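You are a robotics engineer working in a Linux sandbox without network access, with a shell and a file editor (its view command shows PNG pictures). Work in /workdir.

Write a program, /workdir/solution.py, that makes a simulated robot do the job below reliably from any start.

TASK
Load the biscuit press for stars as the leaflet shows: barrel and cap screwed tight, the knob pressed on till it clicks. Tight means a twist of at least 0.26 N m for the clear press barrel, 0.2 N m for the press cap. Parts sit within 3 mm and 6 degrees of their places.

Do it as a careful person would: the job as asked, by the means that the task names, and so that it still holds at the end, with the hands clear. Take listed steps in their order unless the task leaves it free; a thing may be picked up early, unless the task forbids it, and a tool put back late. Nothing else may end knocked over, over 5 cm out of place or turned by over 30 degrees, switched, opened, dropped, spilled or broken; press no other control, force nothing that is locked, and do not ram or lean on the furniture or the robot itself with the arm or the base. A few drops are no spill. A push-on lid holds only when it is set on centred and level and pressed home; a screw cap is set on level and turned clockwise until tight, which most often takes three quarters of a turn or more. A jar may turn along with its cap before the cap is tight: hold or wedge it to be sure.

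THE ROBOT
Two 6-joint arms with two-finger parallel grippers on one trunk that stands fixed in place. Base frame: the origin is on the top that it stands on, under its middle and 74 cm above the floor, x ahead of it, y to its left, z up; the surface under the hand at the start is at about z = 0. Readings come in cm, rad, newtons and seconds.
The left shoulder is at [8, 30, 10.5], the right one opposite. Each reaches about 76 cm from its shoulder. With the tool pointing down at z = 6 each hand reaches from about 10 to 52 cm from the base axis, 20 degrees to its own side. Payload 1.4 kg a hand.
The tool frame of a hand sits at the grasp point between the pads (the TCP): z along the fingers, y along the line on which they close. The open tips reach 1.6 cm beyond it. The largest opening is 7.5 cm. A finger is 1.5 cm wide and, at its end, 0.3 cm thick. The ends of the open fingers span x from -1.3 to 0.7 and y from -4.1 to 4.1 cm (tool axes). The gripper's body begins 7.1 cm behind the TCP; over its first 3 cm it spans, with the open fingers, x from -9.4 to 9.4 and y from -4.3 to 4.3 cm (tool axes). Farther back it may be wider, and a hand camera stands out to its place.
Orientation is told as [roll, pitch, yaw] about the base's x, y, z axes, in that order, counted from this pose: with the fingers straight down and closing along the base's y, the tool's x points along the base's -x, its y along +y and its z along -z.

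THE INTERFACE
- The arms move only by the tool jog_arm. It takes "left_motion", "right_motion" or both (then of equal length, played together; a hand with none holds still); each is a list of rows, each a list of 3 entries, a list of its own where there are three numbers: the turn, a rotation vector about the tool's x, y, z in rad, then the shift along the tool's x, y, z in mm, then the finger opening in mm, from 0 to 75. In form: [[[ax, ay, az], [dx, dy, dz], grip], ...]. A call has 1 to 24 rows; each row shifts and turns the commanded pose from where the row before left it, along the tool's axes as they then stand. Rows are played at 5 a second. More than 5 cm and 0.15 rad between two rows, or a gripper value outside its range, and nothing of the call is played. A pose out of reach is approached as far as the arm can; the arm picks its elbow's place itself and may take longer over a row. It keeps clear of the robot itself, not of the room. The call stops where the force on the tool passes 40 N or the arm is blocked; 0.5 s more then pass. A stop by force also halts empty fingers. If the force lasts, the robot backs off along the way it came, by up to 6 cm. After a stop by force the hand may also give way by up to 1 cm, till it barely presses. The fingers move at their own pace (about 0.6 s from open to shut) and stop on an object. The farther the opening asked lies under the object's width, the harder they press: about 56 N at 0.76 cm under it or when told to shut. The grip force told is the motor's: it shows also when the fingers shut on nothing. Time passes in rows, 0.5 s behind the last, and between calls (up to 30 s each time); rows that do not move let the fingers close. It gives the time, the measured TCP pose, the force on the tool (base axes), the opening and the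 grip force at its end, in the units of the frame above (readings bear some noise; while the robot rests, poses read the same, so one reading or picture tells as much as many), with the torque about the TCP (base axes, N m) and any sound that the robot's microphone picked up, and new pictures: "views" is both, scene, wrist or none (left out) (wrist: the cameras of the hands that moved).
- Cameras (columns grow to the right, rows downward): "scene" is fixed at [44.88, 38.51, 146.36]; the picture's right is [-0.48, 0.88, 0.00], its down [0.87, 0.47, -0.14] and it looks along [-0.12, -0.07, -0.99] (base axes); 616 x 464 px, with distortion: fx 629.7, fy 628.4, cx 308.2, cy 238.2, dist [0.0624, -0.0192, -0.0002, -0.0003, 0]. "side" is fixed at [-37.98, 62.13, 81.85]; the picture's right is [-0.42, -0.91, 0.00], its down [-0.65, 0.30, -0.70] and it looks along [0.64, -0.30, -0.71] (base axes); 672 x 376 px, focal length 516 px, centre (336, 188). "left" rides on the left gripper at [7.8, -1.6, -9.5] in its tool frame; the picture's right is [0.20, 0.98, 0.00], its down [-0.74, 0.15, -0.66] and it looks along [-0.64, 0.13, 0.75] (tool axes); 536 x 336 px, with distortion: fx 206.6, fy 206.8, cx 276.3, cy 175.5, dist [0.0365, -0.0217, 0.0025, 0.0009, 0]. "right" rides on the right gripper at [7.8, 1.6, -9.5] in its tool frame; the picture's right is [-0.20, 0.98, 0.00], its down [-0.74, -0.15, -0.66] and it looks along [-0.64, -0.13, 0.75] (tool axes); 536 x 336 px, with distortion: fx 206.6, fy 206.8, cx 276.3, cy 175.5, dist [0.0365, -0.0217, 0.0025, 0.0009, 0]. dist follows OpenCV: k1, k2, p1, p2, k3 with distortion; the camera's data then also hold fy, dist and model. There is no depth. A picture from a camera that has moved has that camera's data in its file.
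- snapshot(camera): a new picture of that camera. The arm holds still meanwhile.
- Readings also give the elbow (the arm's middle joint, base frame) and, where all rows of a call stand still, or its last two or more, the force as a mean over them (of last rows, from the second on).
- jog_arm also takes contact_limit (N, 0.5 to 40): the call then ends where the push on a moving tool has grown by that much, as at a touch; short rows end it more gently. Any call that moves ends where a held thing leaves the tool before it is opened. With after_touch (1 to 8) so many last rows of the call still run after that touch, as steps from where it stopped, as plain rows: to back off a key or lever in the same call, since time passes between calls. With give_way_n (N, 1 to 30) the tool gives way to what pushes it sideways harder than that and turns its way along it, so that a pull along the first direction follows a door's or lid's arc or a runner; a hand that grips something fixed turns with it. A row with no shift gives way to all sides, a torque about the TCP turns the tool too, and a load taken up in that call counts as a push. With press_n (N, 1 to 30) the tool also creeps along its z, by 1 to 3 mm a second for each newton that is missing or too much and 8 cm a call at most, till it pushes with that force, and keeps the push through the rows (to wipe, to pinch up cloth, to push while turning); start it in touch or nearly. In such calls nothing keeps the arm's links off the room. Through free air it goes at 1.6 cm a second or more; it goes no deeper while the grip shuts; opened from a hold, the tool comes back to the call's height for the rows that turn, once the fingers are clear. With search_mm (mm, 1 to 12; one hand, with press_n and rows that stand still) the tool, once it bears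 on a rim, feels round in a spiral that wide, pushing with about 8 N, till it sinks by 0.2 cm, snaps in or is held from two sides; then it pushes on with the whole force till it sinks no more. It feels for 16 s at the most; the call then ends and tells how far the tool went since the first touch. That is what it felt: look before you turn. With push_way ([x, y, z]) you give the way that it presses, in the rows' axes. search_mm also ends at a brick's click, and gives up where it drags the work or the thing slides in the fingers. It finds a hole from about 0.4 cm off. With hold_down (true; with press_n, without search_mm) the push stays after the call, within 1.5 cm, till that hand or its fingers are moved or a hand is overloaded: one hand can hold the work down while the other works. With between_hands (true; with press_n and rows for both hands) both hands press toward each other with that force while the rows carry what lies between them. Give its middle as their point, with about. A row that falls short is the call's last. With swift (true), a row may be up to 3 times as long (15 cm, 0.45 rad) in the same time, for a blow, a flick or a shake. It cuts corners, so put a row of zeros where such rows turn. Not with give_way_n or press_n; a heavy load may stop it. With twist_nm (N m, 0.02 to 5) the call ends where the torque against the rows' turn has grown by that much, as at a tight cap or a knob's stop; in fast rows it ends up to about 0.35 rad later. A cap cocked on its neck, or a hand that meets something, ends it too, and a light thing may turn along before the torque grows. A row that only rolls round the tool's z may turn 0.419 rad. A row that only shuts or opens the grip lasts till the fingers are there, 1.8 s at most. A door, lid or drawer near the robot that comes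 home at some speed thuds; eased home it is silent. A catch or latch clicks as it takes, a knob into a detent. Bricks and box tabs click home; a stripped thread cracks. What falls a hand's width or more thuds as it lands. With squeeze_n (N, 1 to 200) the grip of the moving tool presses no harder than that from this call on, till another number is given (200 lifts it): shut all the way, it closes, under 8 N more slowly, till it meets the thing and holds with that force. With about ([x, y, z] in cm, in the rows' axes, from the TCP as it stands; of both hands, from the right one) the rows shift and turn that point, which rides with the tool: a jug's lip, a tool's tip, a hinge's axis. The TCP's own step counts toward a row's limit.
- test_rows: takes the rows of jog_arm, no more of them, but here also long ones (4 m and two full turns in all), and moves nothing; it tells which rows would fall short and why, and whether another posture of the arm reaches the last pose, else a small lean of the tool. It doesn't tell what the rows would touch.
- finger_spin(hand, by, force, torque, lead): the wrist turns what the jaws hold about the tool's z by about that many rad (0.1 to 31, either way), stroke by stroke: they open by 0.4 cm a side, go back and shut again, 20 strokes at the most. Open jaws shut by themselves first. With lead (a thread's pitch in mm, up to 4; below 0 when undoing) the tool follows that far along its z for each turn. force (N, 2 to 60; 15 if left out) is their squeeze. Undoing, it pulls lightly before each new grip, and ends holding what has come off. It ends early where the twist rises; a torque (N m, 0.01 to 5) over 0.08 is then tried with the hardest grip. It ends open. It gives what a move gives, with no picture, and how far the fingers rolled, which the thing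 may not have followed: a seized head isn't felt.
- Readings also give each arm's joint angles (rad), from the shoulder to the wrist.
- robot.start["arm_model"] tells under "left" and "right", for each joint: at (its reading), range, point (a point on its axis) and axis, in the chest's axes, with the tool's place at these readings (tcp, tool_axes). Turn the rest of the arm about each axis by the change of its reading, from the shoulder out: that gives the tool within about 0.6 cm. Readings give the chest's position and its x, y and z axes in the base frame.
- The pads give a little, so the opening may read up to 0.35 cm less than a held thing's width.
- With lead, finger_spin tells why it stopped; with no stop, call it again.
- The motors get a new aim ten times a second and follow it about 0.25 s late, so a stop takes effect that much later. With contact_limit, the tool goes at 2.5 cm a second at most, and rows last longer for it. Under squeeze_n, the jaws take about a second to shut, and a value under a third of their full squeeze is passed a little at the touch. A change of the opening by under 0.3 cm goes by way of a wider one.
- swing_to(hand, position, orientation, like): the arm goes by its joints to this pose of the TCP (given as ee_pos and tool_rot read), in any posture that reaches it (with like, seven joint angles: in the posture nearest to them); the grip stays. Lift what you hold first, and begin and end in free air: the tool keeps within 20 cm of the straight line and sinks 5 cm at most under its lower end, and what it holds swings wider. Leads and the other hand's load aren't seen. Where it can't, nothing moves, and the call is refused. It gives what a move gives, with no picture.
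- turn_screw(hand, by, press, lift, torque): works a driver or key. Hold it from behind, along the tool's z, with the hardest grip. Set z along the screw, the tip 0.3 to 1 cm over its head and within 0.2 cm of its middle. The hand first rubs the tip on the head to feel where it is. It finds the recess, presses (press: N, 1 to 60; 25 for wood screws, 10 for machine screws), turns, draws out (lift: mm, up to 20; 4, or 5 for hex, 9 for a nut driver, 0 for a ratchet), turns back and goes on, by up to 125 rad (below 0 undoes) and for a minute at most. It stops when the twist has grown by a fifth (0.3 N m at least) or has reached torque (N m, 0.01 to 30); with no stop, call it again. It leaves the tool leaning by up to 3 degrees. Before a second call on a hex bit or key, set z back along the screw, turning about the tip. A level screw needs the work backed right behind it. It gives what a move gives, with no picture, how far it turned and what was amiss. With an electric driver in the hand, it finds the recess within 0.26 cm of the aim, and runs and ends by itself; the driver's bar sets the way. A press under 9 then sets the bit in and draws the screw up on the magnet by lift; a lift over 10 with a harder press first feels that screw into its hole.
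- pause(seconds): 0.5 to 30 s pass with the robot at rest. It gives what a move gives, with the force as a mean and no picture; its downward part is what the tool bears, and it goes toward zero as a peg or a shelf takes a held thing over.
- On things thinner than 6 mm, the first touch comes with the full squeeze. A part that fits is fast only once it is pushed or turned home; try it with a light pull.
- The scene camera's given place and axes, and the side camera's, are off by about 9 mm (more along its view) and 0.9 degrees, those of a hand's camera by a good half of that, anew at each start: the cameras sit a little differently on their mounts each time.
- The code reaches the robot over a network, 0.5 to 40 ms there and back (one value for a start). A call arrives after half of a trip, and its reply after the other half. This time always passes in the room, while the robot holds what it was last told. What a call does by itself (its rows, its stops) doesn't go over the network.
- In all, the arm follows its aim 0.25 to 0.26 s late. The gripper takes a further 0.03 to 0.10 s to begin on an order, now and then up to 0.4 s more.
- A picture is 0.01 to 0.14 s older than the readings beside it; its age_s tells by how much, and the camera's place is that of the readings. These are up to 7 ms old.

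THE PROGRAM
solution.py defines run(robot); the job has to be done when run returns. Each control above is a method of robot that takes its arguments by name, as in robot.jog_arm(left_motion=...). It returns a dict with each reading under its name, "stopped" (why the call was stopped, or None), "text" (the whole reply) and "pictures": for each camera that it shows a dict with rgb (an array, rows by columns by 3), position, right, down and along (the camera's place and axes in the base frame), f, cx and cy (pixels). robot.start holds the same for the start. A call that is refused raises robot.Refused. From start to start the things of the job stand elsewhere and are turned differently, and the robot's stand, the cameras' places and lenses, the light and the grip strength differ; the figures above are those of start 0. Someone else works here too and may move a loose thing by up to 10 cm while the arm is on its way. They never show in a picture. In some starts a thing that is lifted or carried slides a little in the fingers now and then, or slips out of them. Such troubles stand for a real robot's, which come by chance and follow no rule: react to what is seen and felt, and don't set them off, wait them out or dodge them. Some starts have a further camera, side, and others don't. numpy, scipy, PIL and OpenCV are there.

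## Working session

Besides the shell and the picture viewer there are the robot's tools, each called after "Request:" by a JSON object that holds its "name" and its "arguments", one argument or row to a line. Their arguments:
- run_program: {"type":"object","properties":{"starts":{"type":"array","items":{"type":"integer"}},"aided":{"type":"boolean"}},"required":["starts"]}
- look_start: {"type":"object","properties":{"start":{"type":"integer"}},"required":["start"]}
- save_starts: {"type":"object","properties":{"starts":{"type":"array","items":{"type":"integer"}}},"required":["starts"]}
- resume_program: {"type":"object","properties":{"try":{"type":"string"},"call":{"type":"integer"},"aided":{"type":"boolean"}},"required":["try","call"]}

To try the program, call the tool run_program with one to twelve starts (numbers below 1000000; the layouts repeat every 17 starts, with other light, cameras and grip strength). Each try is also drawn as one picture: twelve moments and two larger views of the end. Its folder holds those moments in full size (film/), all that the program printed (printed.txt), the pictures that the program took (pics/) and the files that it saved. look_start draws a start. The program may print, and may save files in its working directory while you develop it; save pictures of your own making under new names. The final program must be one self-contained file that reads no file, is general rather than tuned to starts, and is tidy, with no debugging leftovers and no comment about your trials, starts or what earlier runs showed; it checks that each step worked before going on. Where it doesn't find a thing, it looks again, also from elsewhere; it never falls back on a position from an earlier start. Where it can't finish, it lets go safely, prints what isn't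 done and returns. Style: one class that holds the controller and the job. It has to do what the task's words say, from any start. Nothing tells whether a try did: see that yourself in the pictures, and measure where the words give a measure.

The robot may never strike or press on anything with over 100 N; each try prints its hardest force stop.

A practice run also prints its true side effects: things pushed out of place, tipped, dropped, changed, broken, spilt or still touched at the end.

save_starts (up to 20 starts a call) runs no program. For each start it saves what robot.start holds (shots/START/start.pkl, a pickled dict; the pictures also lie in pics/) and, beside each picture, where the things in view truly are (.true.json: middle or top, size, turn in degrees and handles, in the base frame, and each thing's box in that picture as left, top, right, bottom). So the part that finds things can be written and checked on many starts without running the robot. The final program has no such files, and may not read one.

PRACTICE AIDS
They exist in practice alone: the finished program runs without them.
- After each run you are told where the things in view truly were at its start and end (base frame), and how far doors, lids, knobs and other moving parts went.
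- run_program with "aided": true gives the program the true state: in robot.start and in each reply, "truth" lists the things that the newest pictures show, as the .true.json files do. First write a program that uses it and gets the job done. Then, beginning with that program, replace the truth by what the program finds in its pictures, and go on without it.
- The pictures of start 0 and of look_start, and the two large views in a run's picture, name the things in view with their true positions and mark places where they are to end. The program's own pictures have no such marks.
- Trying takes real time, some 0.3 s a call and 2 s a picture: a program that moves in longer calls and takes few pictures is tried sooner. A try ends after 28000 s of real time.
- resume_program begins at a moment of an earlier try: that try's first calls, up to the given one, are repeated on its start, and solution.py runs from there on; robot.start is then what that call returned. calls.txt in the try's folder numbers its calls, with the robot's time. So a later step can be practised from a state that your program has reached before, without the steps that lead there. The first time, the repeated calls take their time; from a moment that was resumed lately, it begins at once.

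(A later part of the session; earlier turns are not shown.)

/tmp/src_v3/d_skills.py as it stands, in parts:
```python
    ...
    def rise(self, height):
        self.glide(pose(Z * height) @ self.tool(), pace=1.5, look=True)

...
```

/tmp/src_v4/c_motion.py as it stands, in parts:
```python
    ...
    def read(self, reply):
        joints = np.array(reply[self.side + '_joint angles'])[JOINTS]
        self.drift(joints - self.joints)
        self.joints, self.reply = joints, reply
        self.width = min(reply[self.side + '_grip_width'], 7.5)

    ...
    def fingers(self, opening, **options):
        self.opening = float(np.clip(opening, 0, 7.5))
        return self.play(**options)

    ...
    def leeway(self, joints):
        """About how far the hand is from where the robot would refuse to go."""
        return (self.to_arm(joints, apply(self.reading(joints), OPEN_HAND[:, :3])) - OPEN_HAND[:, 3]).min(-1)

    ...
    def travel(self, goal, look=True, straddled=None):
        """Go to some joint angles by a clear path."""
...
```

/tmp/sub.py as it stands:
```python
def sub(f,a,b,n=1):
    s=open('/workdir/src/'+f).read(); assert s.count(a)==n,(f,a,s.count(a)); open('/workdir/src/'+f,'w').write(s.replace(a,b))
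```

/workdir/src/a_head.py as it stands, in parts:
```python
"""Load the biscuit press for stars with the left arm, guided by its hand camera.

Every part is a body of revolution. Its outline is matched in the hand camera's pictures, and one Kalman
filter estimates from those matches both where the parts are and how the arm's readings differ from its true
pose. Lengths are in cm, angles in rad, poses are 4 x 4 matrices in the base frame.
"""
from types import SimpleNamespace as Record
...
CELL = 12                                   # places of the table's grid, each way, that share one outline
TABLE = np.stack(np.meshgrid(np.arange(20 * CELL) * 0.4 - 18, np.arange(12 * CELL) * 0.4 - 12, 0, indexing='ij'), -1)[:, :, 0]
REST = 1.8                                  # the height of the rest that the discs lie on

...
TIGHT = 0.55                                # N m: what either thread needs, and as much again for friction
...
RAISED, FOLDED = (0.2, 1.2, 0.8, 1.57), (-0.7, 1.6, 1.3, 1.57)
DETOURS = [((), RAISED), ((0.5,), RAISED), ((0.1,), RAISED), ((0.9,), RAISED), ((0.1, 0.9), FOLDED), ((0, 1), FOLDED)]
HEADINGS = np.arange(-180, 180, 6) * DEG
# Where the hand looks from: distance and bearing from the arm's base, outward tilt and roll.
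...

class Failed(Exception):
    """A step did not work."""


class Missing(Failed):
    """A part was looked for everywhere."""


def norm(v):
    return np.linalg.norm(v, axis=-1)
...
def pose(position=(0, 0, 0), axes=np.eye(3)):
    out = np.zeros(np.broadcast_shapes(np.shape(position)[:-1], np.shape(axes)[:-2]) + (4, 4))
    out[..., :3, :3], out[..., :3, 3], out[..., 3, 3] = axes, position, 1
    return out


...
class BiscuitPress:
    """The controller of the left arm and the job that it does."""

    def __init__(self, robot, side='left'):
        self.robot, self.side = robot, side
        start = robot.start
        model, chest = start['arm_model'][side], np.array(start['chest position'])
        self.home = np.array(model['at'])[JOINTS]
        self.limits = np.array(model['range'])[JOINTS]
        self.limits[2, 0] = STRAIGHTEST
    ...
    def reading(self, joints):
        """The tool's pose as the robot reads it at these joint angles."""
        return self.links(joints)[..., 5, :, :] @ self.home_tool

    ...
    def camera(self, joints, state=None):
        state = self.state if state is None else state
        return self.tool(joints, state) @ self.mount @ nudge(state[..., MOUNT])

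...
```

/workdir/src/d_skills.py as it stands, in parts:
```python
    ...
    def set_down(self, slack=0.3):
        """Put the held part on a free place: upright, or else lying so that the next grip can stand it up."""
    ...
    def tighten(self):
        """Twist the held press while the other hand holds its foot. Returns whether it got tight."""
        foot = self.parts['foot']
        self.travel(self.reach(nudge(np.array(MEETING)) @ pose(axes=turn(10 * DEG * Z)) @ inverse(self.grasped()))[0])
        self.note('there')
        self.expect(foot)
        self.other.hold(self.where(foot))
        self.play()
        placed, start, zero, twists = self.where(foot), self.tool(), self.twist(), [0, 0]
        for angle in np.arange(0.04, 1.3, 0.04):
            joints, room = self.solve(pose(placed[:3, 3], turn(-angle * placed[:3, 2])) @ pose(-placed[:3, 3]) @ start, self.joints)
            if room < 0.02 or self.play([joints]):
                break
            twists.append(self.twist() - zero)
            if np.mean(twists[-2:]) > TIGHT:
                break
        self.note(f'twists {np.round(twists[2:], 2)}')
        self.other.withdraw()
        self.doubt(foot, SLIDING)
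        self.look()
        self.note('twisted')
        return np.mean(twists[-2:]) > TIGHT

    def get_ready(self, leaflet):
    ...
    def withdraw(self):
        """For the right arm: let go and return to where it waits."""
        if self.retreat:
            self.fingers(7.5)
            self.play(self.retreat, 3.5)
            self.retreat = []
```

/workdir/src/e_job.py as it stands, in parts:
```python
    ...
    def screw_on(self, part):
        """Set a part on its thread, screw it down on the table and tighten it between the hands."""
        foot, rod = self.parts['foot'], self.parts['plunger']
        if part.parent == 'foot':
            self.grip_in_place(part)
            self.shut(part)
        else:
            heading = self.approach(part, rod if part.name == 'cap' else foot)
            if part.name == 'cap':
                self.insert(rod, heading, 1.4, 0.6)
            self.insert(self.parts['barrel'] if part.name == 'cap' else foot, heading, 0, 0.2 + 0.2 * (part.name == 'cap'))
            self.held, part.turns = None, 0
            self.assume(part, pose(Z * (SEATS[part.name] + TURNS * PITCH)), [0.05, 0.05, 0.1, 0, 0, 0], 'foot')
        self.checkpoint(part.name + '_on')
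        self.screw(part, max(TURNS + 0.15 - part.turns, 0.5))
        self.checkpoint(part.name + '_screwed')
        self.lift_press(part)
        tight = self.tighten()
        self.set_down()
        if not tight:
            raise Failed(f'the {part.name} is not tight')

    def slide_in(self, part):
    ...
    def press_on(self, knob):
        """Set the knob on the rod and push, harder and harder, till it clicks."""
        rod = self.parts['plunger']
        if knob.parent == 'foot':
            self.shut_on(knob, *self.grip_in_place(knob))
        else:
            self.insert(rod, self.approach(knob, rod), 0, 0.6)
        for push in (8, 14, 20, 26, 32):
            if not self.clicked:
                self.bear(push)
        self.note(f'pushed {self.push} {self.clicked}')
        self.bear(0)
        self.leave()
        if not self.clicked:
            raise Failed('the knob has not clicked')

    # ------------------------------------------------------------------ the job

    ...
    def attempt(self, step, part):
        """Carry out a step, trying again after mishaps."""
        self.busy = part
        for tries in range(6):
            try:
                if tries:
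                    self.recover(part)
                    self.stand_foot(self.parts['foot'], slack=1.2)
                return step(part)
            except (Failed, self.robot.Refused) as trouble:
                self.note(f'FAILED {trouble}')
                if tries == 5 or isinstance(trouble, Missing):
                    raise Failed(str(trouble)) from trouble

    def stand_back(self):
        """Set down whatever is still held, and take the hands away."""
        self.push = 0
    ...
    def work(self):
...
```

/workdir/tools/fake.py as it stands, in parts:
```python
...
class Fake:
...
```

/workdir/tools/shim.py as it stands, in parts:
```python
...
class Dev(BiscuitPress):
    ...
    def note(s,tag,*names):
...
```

```bash
cd /workdir; cp -r src /tmp/src_v5; cat /tmp/sub.py; cat tools/fake.py | head -120; awk 'length>124{print FILENAME": "FNR": "length}' src/*.py
```

```text
def sub(f,a,b,n=1):
    s=open('/workdir/src/'+f).read(); assert s.count(a)==n,(f,a,s.count(a)); open('/workdir/src/'+f,'w').write(s.replace(a,b))
# kinematic stand-in for the robot: checks planning only.  fake.py N... (N>=100: layout N%17 with shuffled parts)
import sys,os,glob,json,pickle
exec(''.join(open(f).read() for f in sorted(glob.glob('/workdir/src/[a-z]_*.py')))+open('/workdir/tools/shim.py').read())
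def things(s):
    T={}
    for f in glob.glob(f'/workdir/shots/{s%17}/pics/*.true.json'):
        for t in json.load(open(f))['things']: T[NAMES.get(t['name'],t['name'])]=t
    if s>=100:
        rng=np.random.default_rng(s); placed=[]
        for n in ('foot','barrel','dough','plunger','cap','sleeve','knob'):
            while True:
                c=np.array([rng.uniform(2,44),rng.uniform(2,39)])
                if n=='dough' and rng.random()<.5: c=np.array([rng.uniform(58,68),rng.uniform(2,38)])
                if 18<norm(c-[6,30])<67.5 and norm(c)>11 and all(norm(c-p)>8 for p in placed) and not(abs(c[0]-T['disc rest']['centre'][0])<8 and c[1]>2) and c[1]>T['leaflet']['centre'][1]+9.65+7: break
            placed.append(c); T[n]=dict(T[n],centre=[*c,0],tilt=0,foot_top_z=[0,0])
    return T
class Fake:
    class Refused(Exception): pass
    def __init__(s,n):
        s.start=pickle.load(open(f'/workdir/shots/{n%17}/start.pkl','rb')); s.n=n; s.T=things(n); s.start.setdefault('stopped',None); s.start.setdefault('text','')
        s.A={k:Record(B=BiscuitPress(s,k),w=7.5) for k in ('left','right')}; s.t=0; s.calls=0; s.pics=0; s.q3=9
        for a in s.A.values(): a.q=a.B.joints; a.T=a.B.reading(a.q); a.B.limits[2,0]=.35
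    def reply(s,text='',pic=False):
        o={'stopped':None,'text':text,'time_s':s.t,'pictures':{},'heard':'snap'}
        for k,a in s.A.items(): o.update({k+'_joint angles':np.insert(a.q,2,0),k+'_grip_width':a.w,k+'_ft_force':np.zeros(3),k+'_wrist_torque':np.zeros(3),k+'_ee_pos':a.T[:3,3],k+'_grasp_force':0})
        return o
    def jog_arm(s,left_motion=None,right_motion=None,views=None,**kw):
        rows=left_motion or right_motion; a=s.A['left' if left_motion else 'right']
        assert 1<=len(rows)<=24; text=''; s.calls+=1; s.pics+=bool(views)
        for r,d,g in rows:
            assert norm(np.array(r))<=0.15 and norm(np.array(d))<=50 and 0<=g<=75,(r,d,g)
            a.T=a.T@pose(np.array(d)/10,turn(r)); q,room=a.B.solve(a.T,a.q); s.t+=.2
            if room<-1e-3: text='out of reach'; a.q=np.clip(q,*a.B.limits.T); a.T=a.B.reading(a.q); print('  short',room,q); break
            if a.B.leeway(q)<0: text='out of reach'; a.T=a.B.reading(a.q); print('  self',a.B.leeway(q),q); break
            a.q=q; s.q3=min(s.q3,q[2])
            if g: a.w=g/10
            elif 'squeeze_n' in kw:
                f=sys._getframe()
                while f.f_code.co_name not in('shut','hold'): f=f.f_back
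                a.w=f.f_locals.get('width',5.95)
        s.t+=.5; return s.reply(text,views)
    def snapshot(s,camera): s.pics+=1; return {'pictures':{}}
    def test_rows(s,left_motion):
        a=s.A['left']; T,q=a.T,a.q; s.tests=getattr(s,'tests',0)+1; assert len(left_motion)<=24
        assert sum(norm(np.array(d)) for r,d,g in left_motion)<4000 and sum(norm(np.array(r)) for r,d,g in left_motion)<4*np.pi
        for r,d,g in left_motion:
            T=T@pose(np.array(d)/10,turn(r)); q,room=a.B.solve(T)
            if room>0 and a.B.leeway(q)<0: return {'text':'short','left hand would fall short':'row %d (x)'%len(left_motion)}
        return {'text':'every row is in reach'}
class Blind(Dev):
    def look(s,reply=None): s.view=Record(shown={n:1 for n in PARTS},joints=s.joints,free=np.ones((336,536),bool))
    def survey(s):
        s.look(); s.robot.truth=s.robot.r.T; s.seed(); t=s.robot.truth['barrel']
        if t['tilt']>0: s.assume(s.parts['barrel'],pose([*t['centre'][:2],0],turn(Z*float(os.environ.get('H',220))*DEG))@s.lying(s.parts['barrel']),STANDING)
        if os.environ.get('LIE'):
            rng=np.random.default_rng(s.robot.r.n); p=s.parts[rng.choice(['barrel','dough','plunger','sleeve','knob'])]; c=s.middle(p)*[1,1,0]; s.lie=p.name
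            for k in range(200):
                s.assume(p,pose(c+k*0.03*rng.normal(size=3)*[1,1,0],turn(Z*rng.uniform(0,7)))@s.lying(p),STANDING); h=s.hull(p)
                if s.to_room(h).min()>.3 and all(s.to_part(o,h).min()>.3 for o in s.known() if o is not p): break
        s.glide(pose(Z*3.5)@s.tool()); s.play([s.reach(pose(Z*16.3)@s.viewpoint(*SURVEY[-1]))[0]]); s.picks=[]
    def hangs(s): s.rise(2.5); return True
    def locate(s,part,views=()): return views
    def pick(s,part,spin,grip):
        s.A0=s.reach(s.where(part)@spin@grip)[0]; super().pick(part,spin,grip); s.picks.append('%s%.0f'%(part.name[:2],np.arctan2(grip[0,2],-grip[2,2])/DEG)+('' if abs((h:=apply(grip,PAD[None])[0,2])-s.handle(part)[0])<.1 else '@%.1f'%h)+('' if (l:=s.leeway(s.A0))>1.3 else '(%.1f)'%l))
    def say(s,*a):
        if VERB or 'FAILED' in a[0]: print('   ',*[str(x)[:150] for x in a])
    def checkpoint(s,tag): s.tag=tag
    def twist(s): s.tw=getattr(s,'tw',0)+0.025; return s.tw
VERB=bool(os.environ.get('V')); SEED=False
if __name__=='__main__':
    os.chdir('/tmp'); FRICTION*=0; LASH*=0; STIFFNESS=STIFFNESS*1e6
    for n in map(int,sys.argv[1:]):
        t0=time.time(); f=Fake(n); d=Blind(Logged(f)); d.work()
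        print(n,f.calls,f.pics,f.tests,round(f.t),round(time.time()-t0),d.where(d.parts['foot'])[:2,3],'q3 %.2f'%f.q3,*d.picks,getattr(d,'lie',''),flush=True)
src/a_head.py: 57: 126
src/b_vision.py: 121: 126
src/b_vision.py: 154: 125
src/b_vision.py: 167: 127
src/b_vision.py: 199: 125
src/b_vision.py: 361: 125
src/b_vision.py: 404: 134
src/c_motion.py: 220: 133
src/d_skills.py: 6: 131
src/d_skills.py: 60: 130
src/d_skills.py: 252: 127
src/d_skills.py: 267: 135
src/d_skills.py: 270: 126
src/d_skills.py: 272: 130
src/d_skills.py: 452: 132
src/d_skills.py: 463: 127
src/d_skills.py: 491: 132
```

```bash
cd /workdir; ls runs/034_start34; cat runs/034_start34/printed.txt; tail -5 runs/034_start34/calls.txt; head -c 1500 runs/034_start34/calls.txt; cat tools/sumr.sh; df -h . | tail -1
```

```text
calls.txt
ck_barrel.pkl
ck_barrel_on.pkl
ck_barrel_screwed.pkl
ck_cap.pkl
ck_cap_on.pkl
ck_cap_screwed.pkl
ck_dough.pkl
ck_foot.pkl
ck_knob.pkl
ck_plunger.pkl
ck_ring.pkl
ck_sleeve.pkl
ck_star_disc.pkl
dev.txt
film
film.png
log.pkl
pics
printed.txt
solution.py
The press is loaded for stars.
471 702.1 s jog_arm
472 703.0 s jog_arm
473 704.4 s jog_arm
474 705.6 s jog_arm
475 706.9 s jog_arm
1 1.2 s jog_arm
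2 2.8 s jog_arm
3 4.4 s jog_arm
4 7.4 s jog_arm
5 8.8 s jog_arm
6 10.5 s jog_arm
7 11.9 s jog_arm
8 14.9 s jog_arm
9 16.5 s jog_arm
10 19.0 s jog_arm
11 20.8 s jog_arm
12 22.0 s jog_arm
13 24.4 s jog_arm
14 26.8 s jog_arm
15 27.9 s jog_arm
16 30.5 s jog_arm
17 60.5 s test_rows
18 62.8 s jog_arm
19 63.0 s test_rows
20 66.3 s jog_arm
21 69.9 s jog_arm
22 70.8 s jog_arm
23 73.8 s jog_arm
24 76.0 s jog_arm
25 77.4 s jog_arm
26 77.6 s test_rows
27 83.1 s jog_arm
28 86.7 s jog_arm
29 88.0 s jog_arm
30 88.9 s jog_arm
31 89.6 s jog_arm
32 91.0 s jog_arm
33 91.9 s jog_arm
34 92.6 s jog_arm
35 93.4 s jog_arm
36 94.8 s jog_arm
37 96.0 s jog_arm
38 96.3 s test_rows
39 97.5 s jog_arm
40 98.9 s jog_arm
41 100.3 s jog_arm
42 101.6 s jog_arm
43 103.0 s jog_arm
44 103.5 s test_rows
45 106.2 s jog_arm
46 107.7 s jog_arm
47 108.6 s jog_arm
48 109.4 s jog_arm
49 110.3 s jog_arm
50 111.2 s jog_arm
51 112.0 s jog_arm
52 112.7 s jog_arm
53 113.4 s jog_arm
54 114.2 s jog_arm
55 115.1 s jog_arm
56 115.8 s jog_arm
57 118.0 s jog_arm
58 119.1 s jog_arm
59 119.5 s test_rows
60 122.1 s jog_arm
61 124.0 s jog_arm
62 125.0 s jog_arm
63 125.0 s snapshot
64 126.6 s jog_arm
65 127.3 s jog_arm
66 128.3 s jog_arm
67 129.6 s jog_arm
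68 130.2 s test_rows
69 132.4 s jog_arm
70 133.7 s jog_arm
71 134.8 s jog_arm
72 135.9 s jog_arm
73 136.7 s jog_arm
74 137.4 s jog_arm
75 138.2 s jog_arm
76 138.9 s jog_arm
77 141.0 s jog_arm
78 142.2 s jog_arm
79 142.6 s test_rows
80 144.9 s jog_arm
81 146.7 s jog_ar#!/bin/bash
for d in "$@"; do echo "--- $d"; grep -v test_rows $d/dev.txt | awk '/^==/{step=$2} /FAILED|NOT SEEN|JUMP/{sub(/ F=.*/,""); print "  " step ": " substr($0,1,130)} /\] down/{n[step]++} /twists/{sub(/ F=.*/,""); gsub(/  +/," "); t=t" | "substr($0,length($0)-22)} /pushed/{p=$3" "$4} END{printf "  downs:"; for(k in n) printf " %s=%d",k,n[k]; print "  twists" t, " push", p}'; grep -o "hardest press[^']*" $d/dev.txt | tail -1; grep -o "[a-z ]*leant[^']*" $d/dev.txt | sort | uniq -c;  grep "find" $d/dev.txt | awk '/\[16\]/{ if ($(NF-6)+0<0.5 && 0) print } !/\[16\]/{n++} END{if(n)print "  extra finds",n}'; done
/dev/vda        252G  7.6G   74G  10% /
```

```bash
cd /workdir; cat > /tmp/t1.py <<'E'
import sys; sys.argv=['x']
exec(open('/workdir/tools/fake.py').read().split("if __name__")[0])
f=Fake(1); B=f.A['left'].B
for P in (RAISED,FOLDED,(-0.5,1.2,1.2,1.57),(-0.6,1.0,1.3,1.57),(-0.2,1.0,0.9,1.57)):
    q=np.r_[0,P,0]; T=B.reading(q); print(P,T[:3,3],T[:3,2],B.leeway(q))
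print(B.limits, B.base)
E
python3 /tmp/t1.py
```

```text
(0.2, 1.2, 0.8, 1.57) [53.2  30.   28.77] [ 0.81 -0.   -0.59] 16.751957373427526
(-0.7, 1.6, 1.3, 1.57) [23.29 30.   32.93] [ 0.81 -0.   -0.59] 7.406862118506352
(-0.5, 1.2, 1.2, 1.57) [27.85 30.   44.35] [ 0.95 -0.   -0.32] 10.458633227098305
(-0.6, 1.0, 1.3, 1.57) [20.36 30.   49.74] [ 0.99 -0.   -0.13] 9.012058193310038
(-0.2, 1.0, 0.9, 1.57) [39.4 30.  50.3] [ 0.99 -0.   -0.13] 15.285039146233748
[[-2.58  3.02]
 [-1.54  2.06]
 [ 0.35  3.05]
 [-1.54  1.54]
 [ 0.03  3.11]
 [-2.06  2.06]] [ 6.   30.01  0.  ]
```

View /workdir/runs/034_start34/film.png

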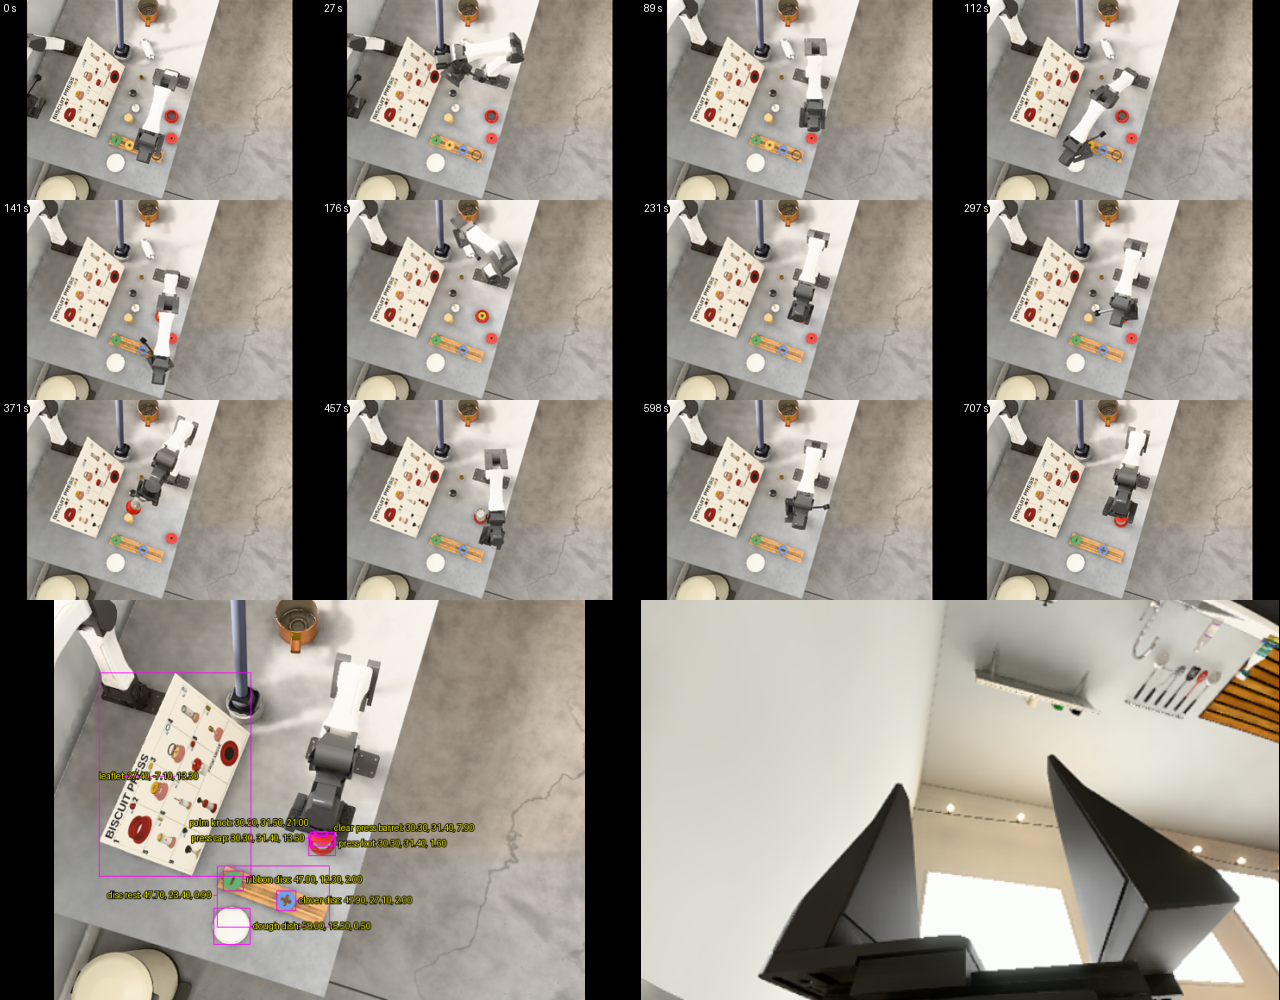

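```bash
cd /workdir; cat > /tmp/e1.py <<'E'
exec(open('/tmp/sub.py').read())
import re,glob
sub('a_head.py','''"""Load the biscuit press for stars with the left arm, guided by its hand camera.

Every part is a body of revolution. Its outline is matched in the hand camera's pictures, and one Kalman
filter estimates from those matches both where the parts are and how the arm's readings differ from its true
pose. Lengths are in cm, angles in rad, poses are 4 x 4 matrices in the base frame.
"""''','''"""Load the biscuit press for stars: foot, star disc, ring, barrel, dough, plunger, cap, sleeve and knob.

The left arm does the work; the right one holds the foot while a thread is tightened. Every part is a body of
revolution. Its outline is matched in the hand camera's pictures, and a Kalman filter estimates from those
matches both where the parts are and how the arm's readings differ from its true pose.

Lengths are in cm, angles in rad, poses are 4 x 4 matrices in the base frame. A step that does not work raises
RuntimeError and is tried again; a part that has been looked for everywhere raises LookupError.
"""''')
sub('a_head.py','''class Failed(Exception):
    """A step did not work."""


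class Missing(Failed):
    """A part was looked for everywhere."""


''','')
sub('a_head.py','"""The controller of the left arm and the job that it does."""','"""The controller of one arm, and the job. The left arm\'s controller commands the right one\'s as `other`."""')
sub('a_head.py','''TABLE = np.stack(np.meshgrid(np.arange(20 * CELL) * 0.4 - 18, np.arange(12 * CELL) * 0.4 - 12, 0, indexing='ij'), -1)[:, :, 0]
''','''TABLE = np.stack(np.mgrid[:20 * CELL, :12 * CELL, :1], -1)[:, :, 0] * 0.4 - [18, 12, 0]
''')
sub('a_head.py','''HEADINGS = np.arange''','''PARKED = np.array([0.9, *FOLDED, 0])
HEADINGS = np.arange''')
sub('e_job.py','''            except (Failed, self.robot.Refused) as trouble:
                self.note(f'FAILED {trouble}')
                if tries == 5 or isinstance(trouble, Missing):
                    raise Failed(str(trouble)) from trouble
''','''            except (Failed, self.robot.Refused) as trouble:
                self.note(f'FAILED {trouble}')
                if tries == 5:
                    raise
                print(f'Trying the {part.name} again because {trouble}.')
''')
sub('e_job.py','''        self.fingers(7.5)
        self.rise(3)

    def steps''','''        self.fingers(7.5)
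        self.rise(3, look=False)
        self.travel(PARKED, look=False)

    def steps''')
sub('e_job.py','''        except (Failed, self.robot.Refused) as trouble:
            print(f'Stopped because {trouble}. Not done: ' + ', '.join(name for name, _ in steps) + '.')
        try:
            self.stand_back()
        except (Failed, self.robot.Refused) as trouble:
            print(f'Could not stand back because {trouble}.')
''','''        except (Failed, Missing, self.robot.Refused) as trouble:
            print(f'Stopped because {trouble}. Not done: ' + ', '.join(name for name, _ in steps) + '.')
        for _ in range(3):
            try:
                return self.stand_back()
            except (Failed, self.robot.Refused) as trouble:
                print(f'Could not stand back because {trouble}.')
''')
sub('e_job.py','''        tight = self.tighten()
        self.set_down()
        if not tight:
            raise Failed(f'the {part.name} is not tight')
''','''        twist = self.tighten()
        self.set_down()
        if twist <= TIGHT:
            raise Failed(f'the {part.name} is not tight')
        print(f'The {part.name} is tight, by a twist of {twist:.2f} N m.')
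''')
sub('d_skills.py','Returns whether it got tight.','Returns the twist that it has come to.')
sub('d_skills.py','        return np.mean(twists[-2:]) > TIGHT\n','        return np.mean(twists[-2:])\n')
sub('e_job.py','''            raise Failed('the knob has not clicked')
''','''            raise Failed('the knob has not clicked')
        print('The knob has clicked.')
''')
for f in glob.glob('/workdir/src/*.py'):
    s=open(f).read(); s=re.sub(r'\bFailed\b','RuntimeError',s); s=re.sub(r'\bMissing\b','LookupError',s); open(f,'w').write(s)
E
python3 /tmp/e1.py; python3 - <<'E'
import numpy as np
CELL=12
A=np.stack(np.meshgrid(np.arange(20 * CELL) * 0.4 - 18, np.arange(12 * CELL) * 0.4 - 12, 0, indexing='ij'), -1)[:, :, 0]
B=np.stack(np.mgrid[:20 * CELL, :12 * CELL, :1], -1)[:, :, 0] * 0.4 - [18, 12, 0]
print(A.shape,B.shape,abs(A-B).max())
E
awk 'length>120{print FILENAME":"FNR":"length": "$0}' src/*.py
```

```text
(240, 144, 3) (240, 144, 3) 0.0
src/a_head.py:243:122:             step = np.linalg.solve(rates @ np.swapaxes(rates, -1, -2) + 1e-4 * np.eye(6), rates @ miss[..., None])[..., 0]
src/b_vision.py:68:122:         """Whether the part lies on the way from each point to the eye, in its frame. Its own edges show through glass."""
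src/b_vision.py:121:126:         view = Record(joints=self.joints, width=self.width, image=image, grain=grain * np.minimum(1.25 * crest, 1)[..., None],
src/b_vision.py:154:125:         return Record(points=points[shown], normals=self.normals(points[shown], along[shown]), skin=skin, colour=part.colour,
src/b_vision.py:167:127:         return Record(points=points, normals=self.normals(points, along), skin=points[:0], share=1, middle=seen[:3, 3], gain=1)
src/b_vision.py:199:125:         shift = self.project(sight.points + root.T[:, None, :3] + np.cross(root.T[:, None, 3:], sight.points - sight.middle))
src/b_vision.py:252:123:         pull = np.stack([((self.project(points + 1e-3 * e) - pixels) * sight.normals).sum(1) for e in (X, Y, Z)], 1) / 1e-3
src/b_vision.py:258:124:         return sight.rates.T @ (h[:6, :6] - np.outer(bloom, h[6, :6])) @ sight.rates, sight.rates.T @ (g[:6] - bloom * g[6])
src/b_vision.py:361:125:         sights = [(self.worth(sight) ** 3, view) for sight, view in sights if sight.share > 0.3 and norm(sight.middle) < FAR]
src/b_vision.py:404:134:             finds += self.candidates(part, pose(axes=turn(np.arange(0, 360, 15)[:, None] * DEG * Z)) @ self.lying(part), views, table)
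src/b_vision.py:416:122:                 points = apply(inverse(self.camera(view.joints)) @ frames, edges.reshape(-1, 3)).reshape(-1, *edges.shape)
src/c_motion.py:126:121:         return np.concatenate([apply(self.tool(joints), hand[:, :3]), arm], -2), np.r_[hand[:, 3], [3.8] * arm.shape[-2]]
src/c_motion.py:196:121:         """Joint angles that raise the tool straight from a pose as far as it can go, and the heights that they reach."""
src/c_motion.py:220:133:                 across = np.linspace(ends[:-1], ends[1:], 4 + int(np.abs(np.diff(ends, axis=0)).max() / 0.05), axis=1).reshape(-1, 6)
src/c_motion.py:221:123:                 gap = min(self.clearance(across, load=load).min(), self.leeway(across).min() + 0.3, gaps[0][i], gaps[1][j])
src/d_skills.py:5:124:         """Poses of the tool on the table, by distance and bearing from the arm's base, outward tilt and roll in degrees."""
src/d_skills.py:6:131:         bearing, tilt, roll = (turn(np.multiply.outer(angle, axis * DEG)) for angle, axis in ((bearing, Z), (tilt, -Y), (roll, Z)))
src/d_skills.py:45:122:         field = sample(cv2.distanceTransform(free, cv2.DIST_L2, 3), self.project(seen))[:, 0] * seen[:, 2] / self.focal[0]
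src/d_skills.py:60:130:         floor = 2 + max([12] + [SEATS.get(member.name, 0) + member.height for member in self.members(part) if member is not part])
src/d_skills.py:107:123:         """Poses in which a part may be let go to stand at the origin: upright, or leaning so little that it falls back."""
src/d_skills.py:114:123:         """Joint angles for poses of the tool and their merit, given that it comes down by `rise` with the least leeway."""
src/d_skills.py:227:122:             if part.name in ('dough', 'sleeve') and self.where(part)[:3, 2] @ unit(self.middle(part) - self.base + Z) < 0:
src/d_skills.py:231:124:             elif plan := self.plan_pick(part, self.grips(heights[:2], range(0, 85, 5)), self.free_places(part, -np.inf)[0]):
src/d_skills.py:252:127:         index = self.best(*self.rate(self.bring(place, HEADINGS), 1.5, opening=self.loose(), skip=self.mounted(), **clearance))
src/d_skills.py:267:135:                 if index := self.best(*self.rate(ends @ leaning @ inverse(self.grasped()), 1.5, opening=self.loose(), straddled=part)):
src/d_skills.py:270:126:         again = self.rate(lying @ self.grips(self.handle(part)[0], (55, 65)), 1.5, opening=self.wide(part), straddled=part)[1]
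src/d_skills.py:272:130:         joints, merit = self.rate(lying @ inverse(self.grasped()), 1.5, opening=self.wide(part), load=self.load(), straddled=part)
src/d_skills.py:294:124:         """Places within easy reach and far from everything else, the best first: the part's own if it is nearly as good."""
src/d_skills.py:331:123:         self.shift(joints - self.joints - [0, 0.45 / (norm(self.top(target)[:2] - self.base[:2]) - 2), 0, 0, 0, 0], pace=1)
src/d_skills.py:374:122:         """Mate the held part with the target's top, or else feel round it. They meet when the part is down by `inset`."""
src/d_skills.py:375:124:         for off in revolve(np.array([0, 0, 0.15, 0.15, 0.15, 0.15]), 0, heading + np.array([0, 0, 0, 2, 1, 3]) * np.pi / 2):
src/d_skills.py:452:132:             self.assume(part, pose(Z * (SEATS[part.name] + PITCH * max(TURNS - part.turns, 0))), [0.03, 0.03, 0.1, 0, 0, 0], 'foot')
src/d_skills.py:463:127:             felt.append(placed[:3, 2] @ (self.reply[side + '_wrist_torque'] + np.cross(lever, self.reply[side + '_ft_force'])))
src/d_skills.py:491:132:             joints, room = self.solve(pose(placed[:3, 3], turn(-angle * placed[:3, 2])) @ pose(-placed[:3, 3]) @ start, self.joints)
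src/e_job.py:52:123:             self.insert(self.parts['barrel'] if part.name == 'cap' else foot, heading, 0, 0.2 + 0.2 * (part.name == 'cap'))
```

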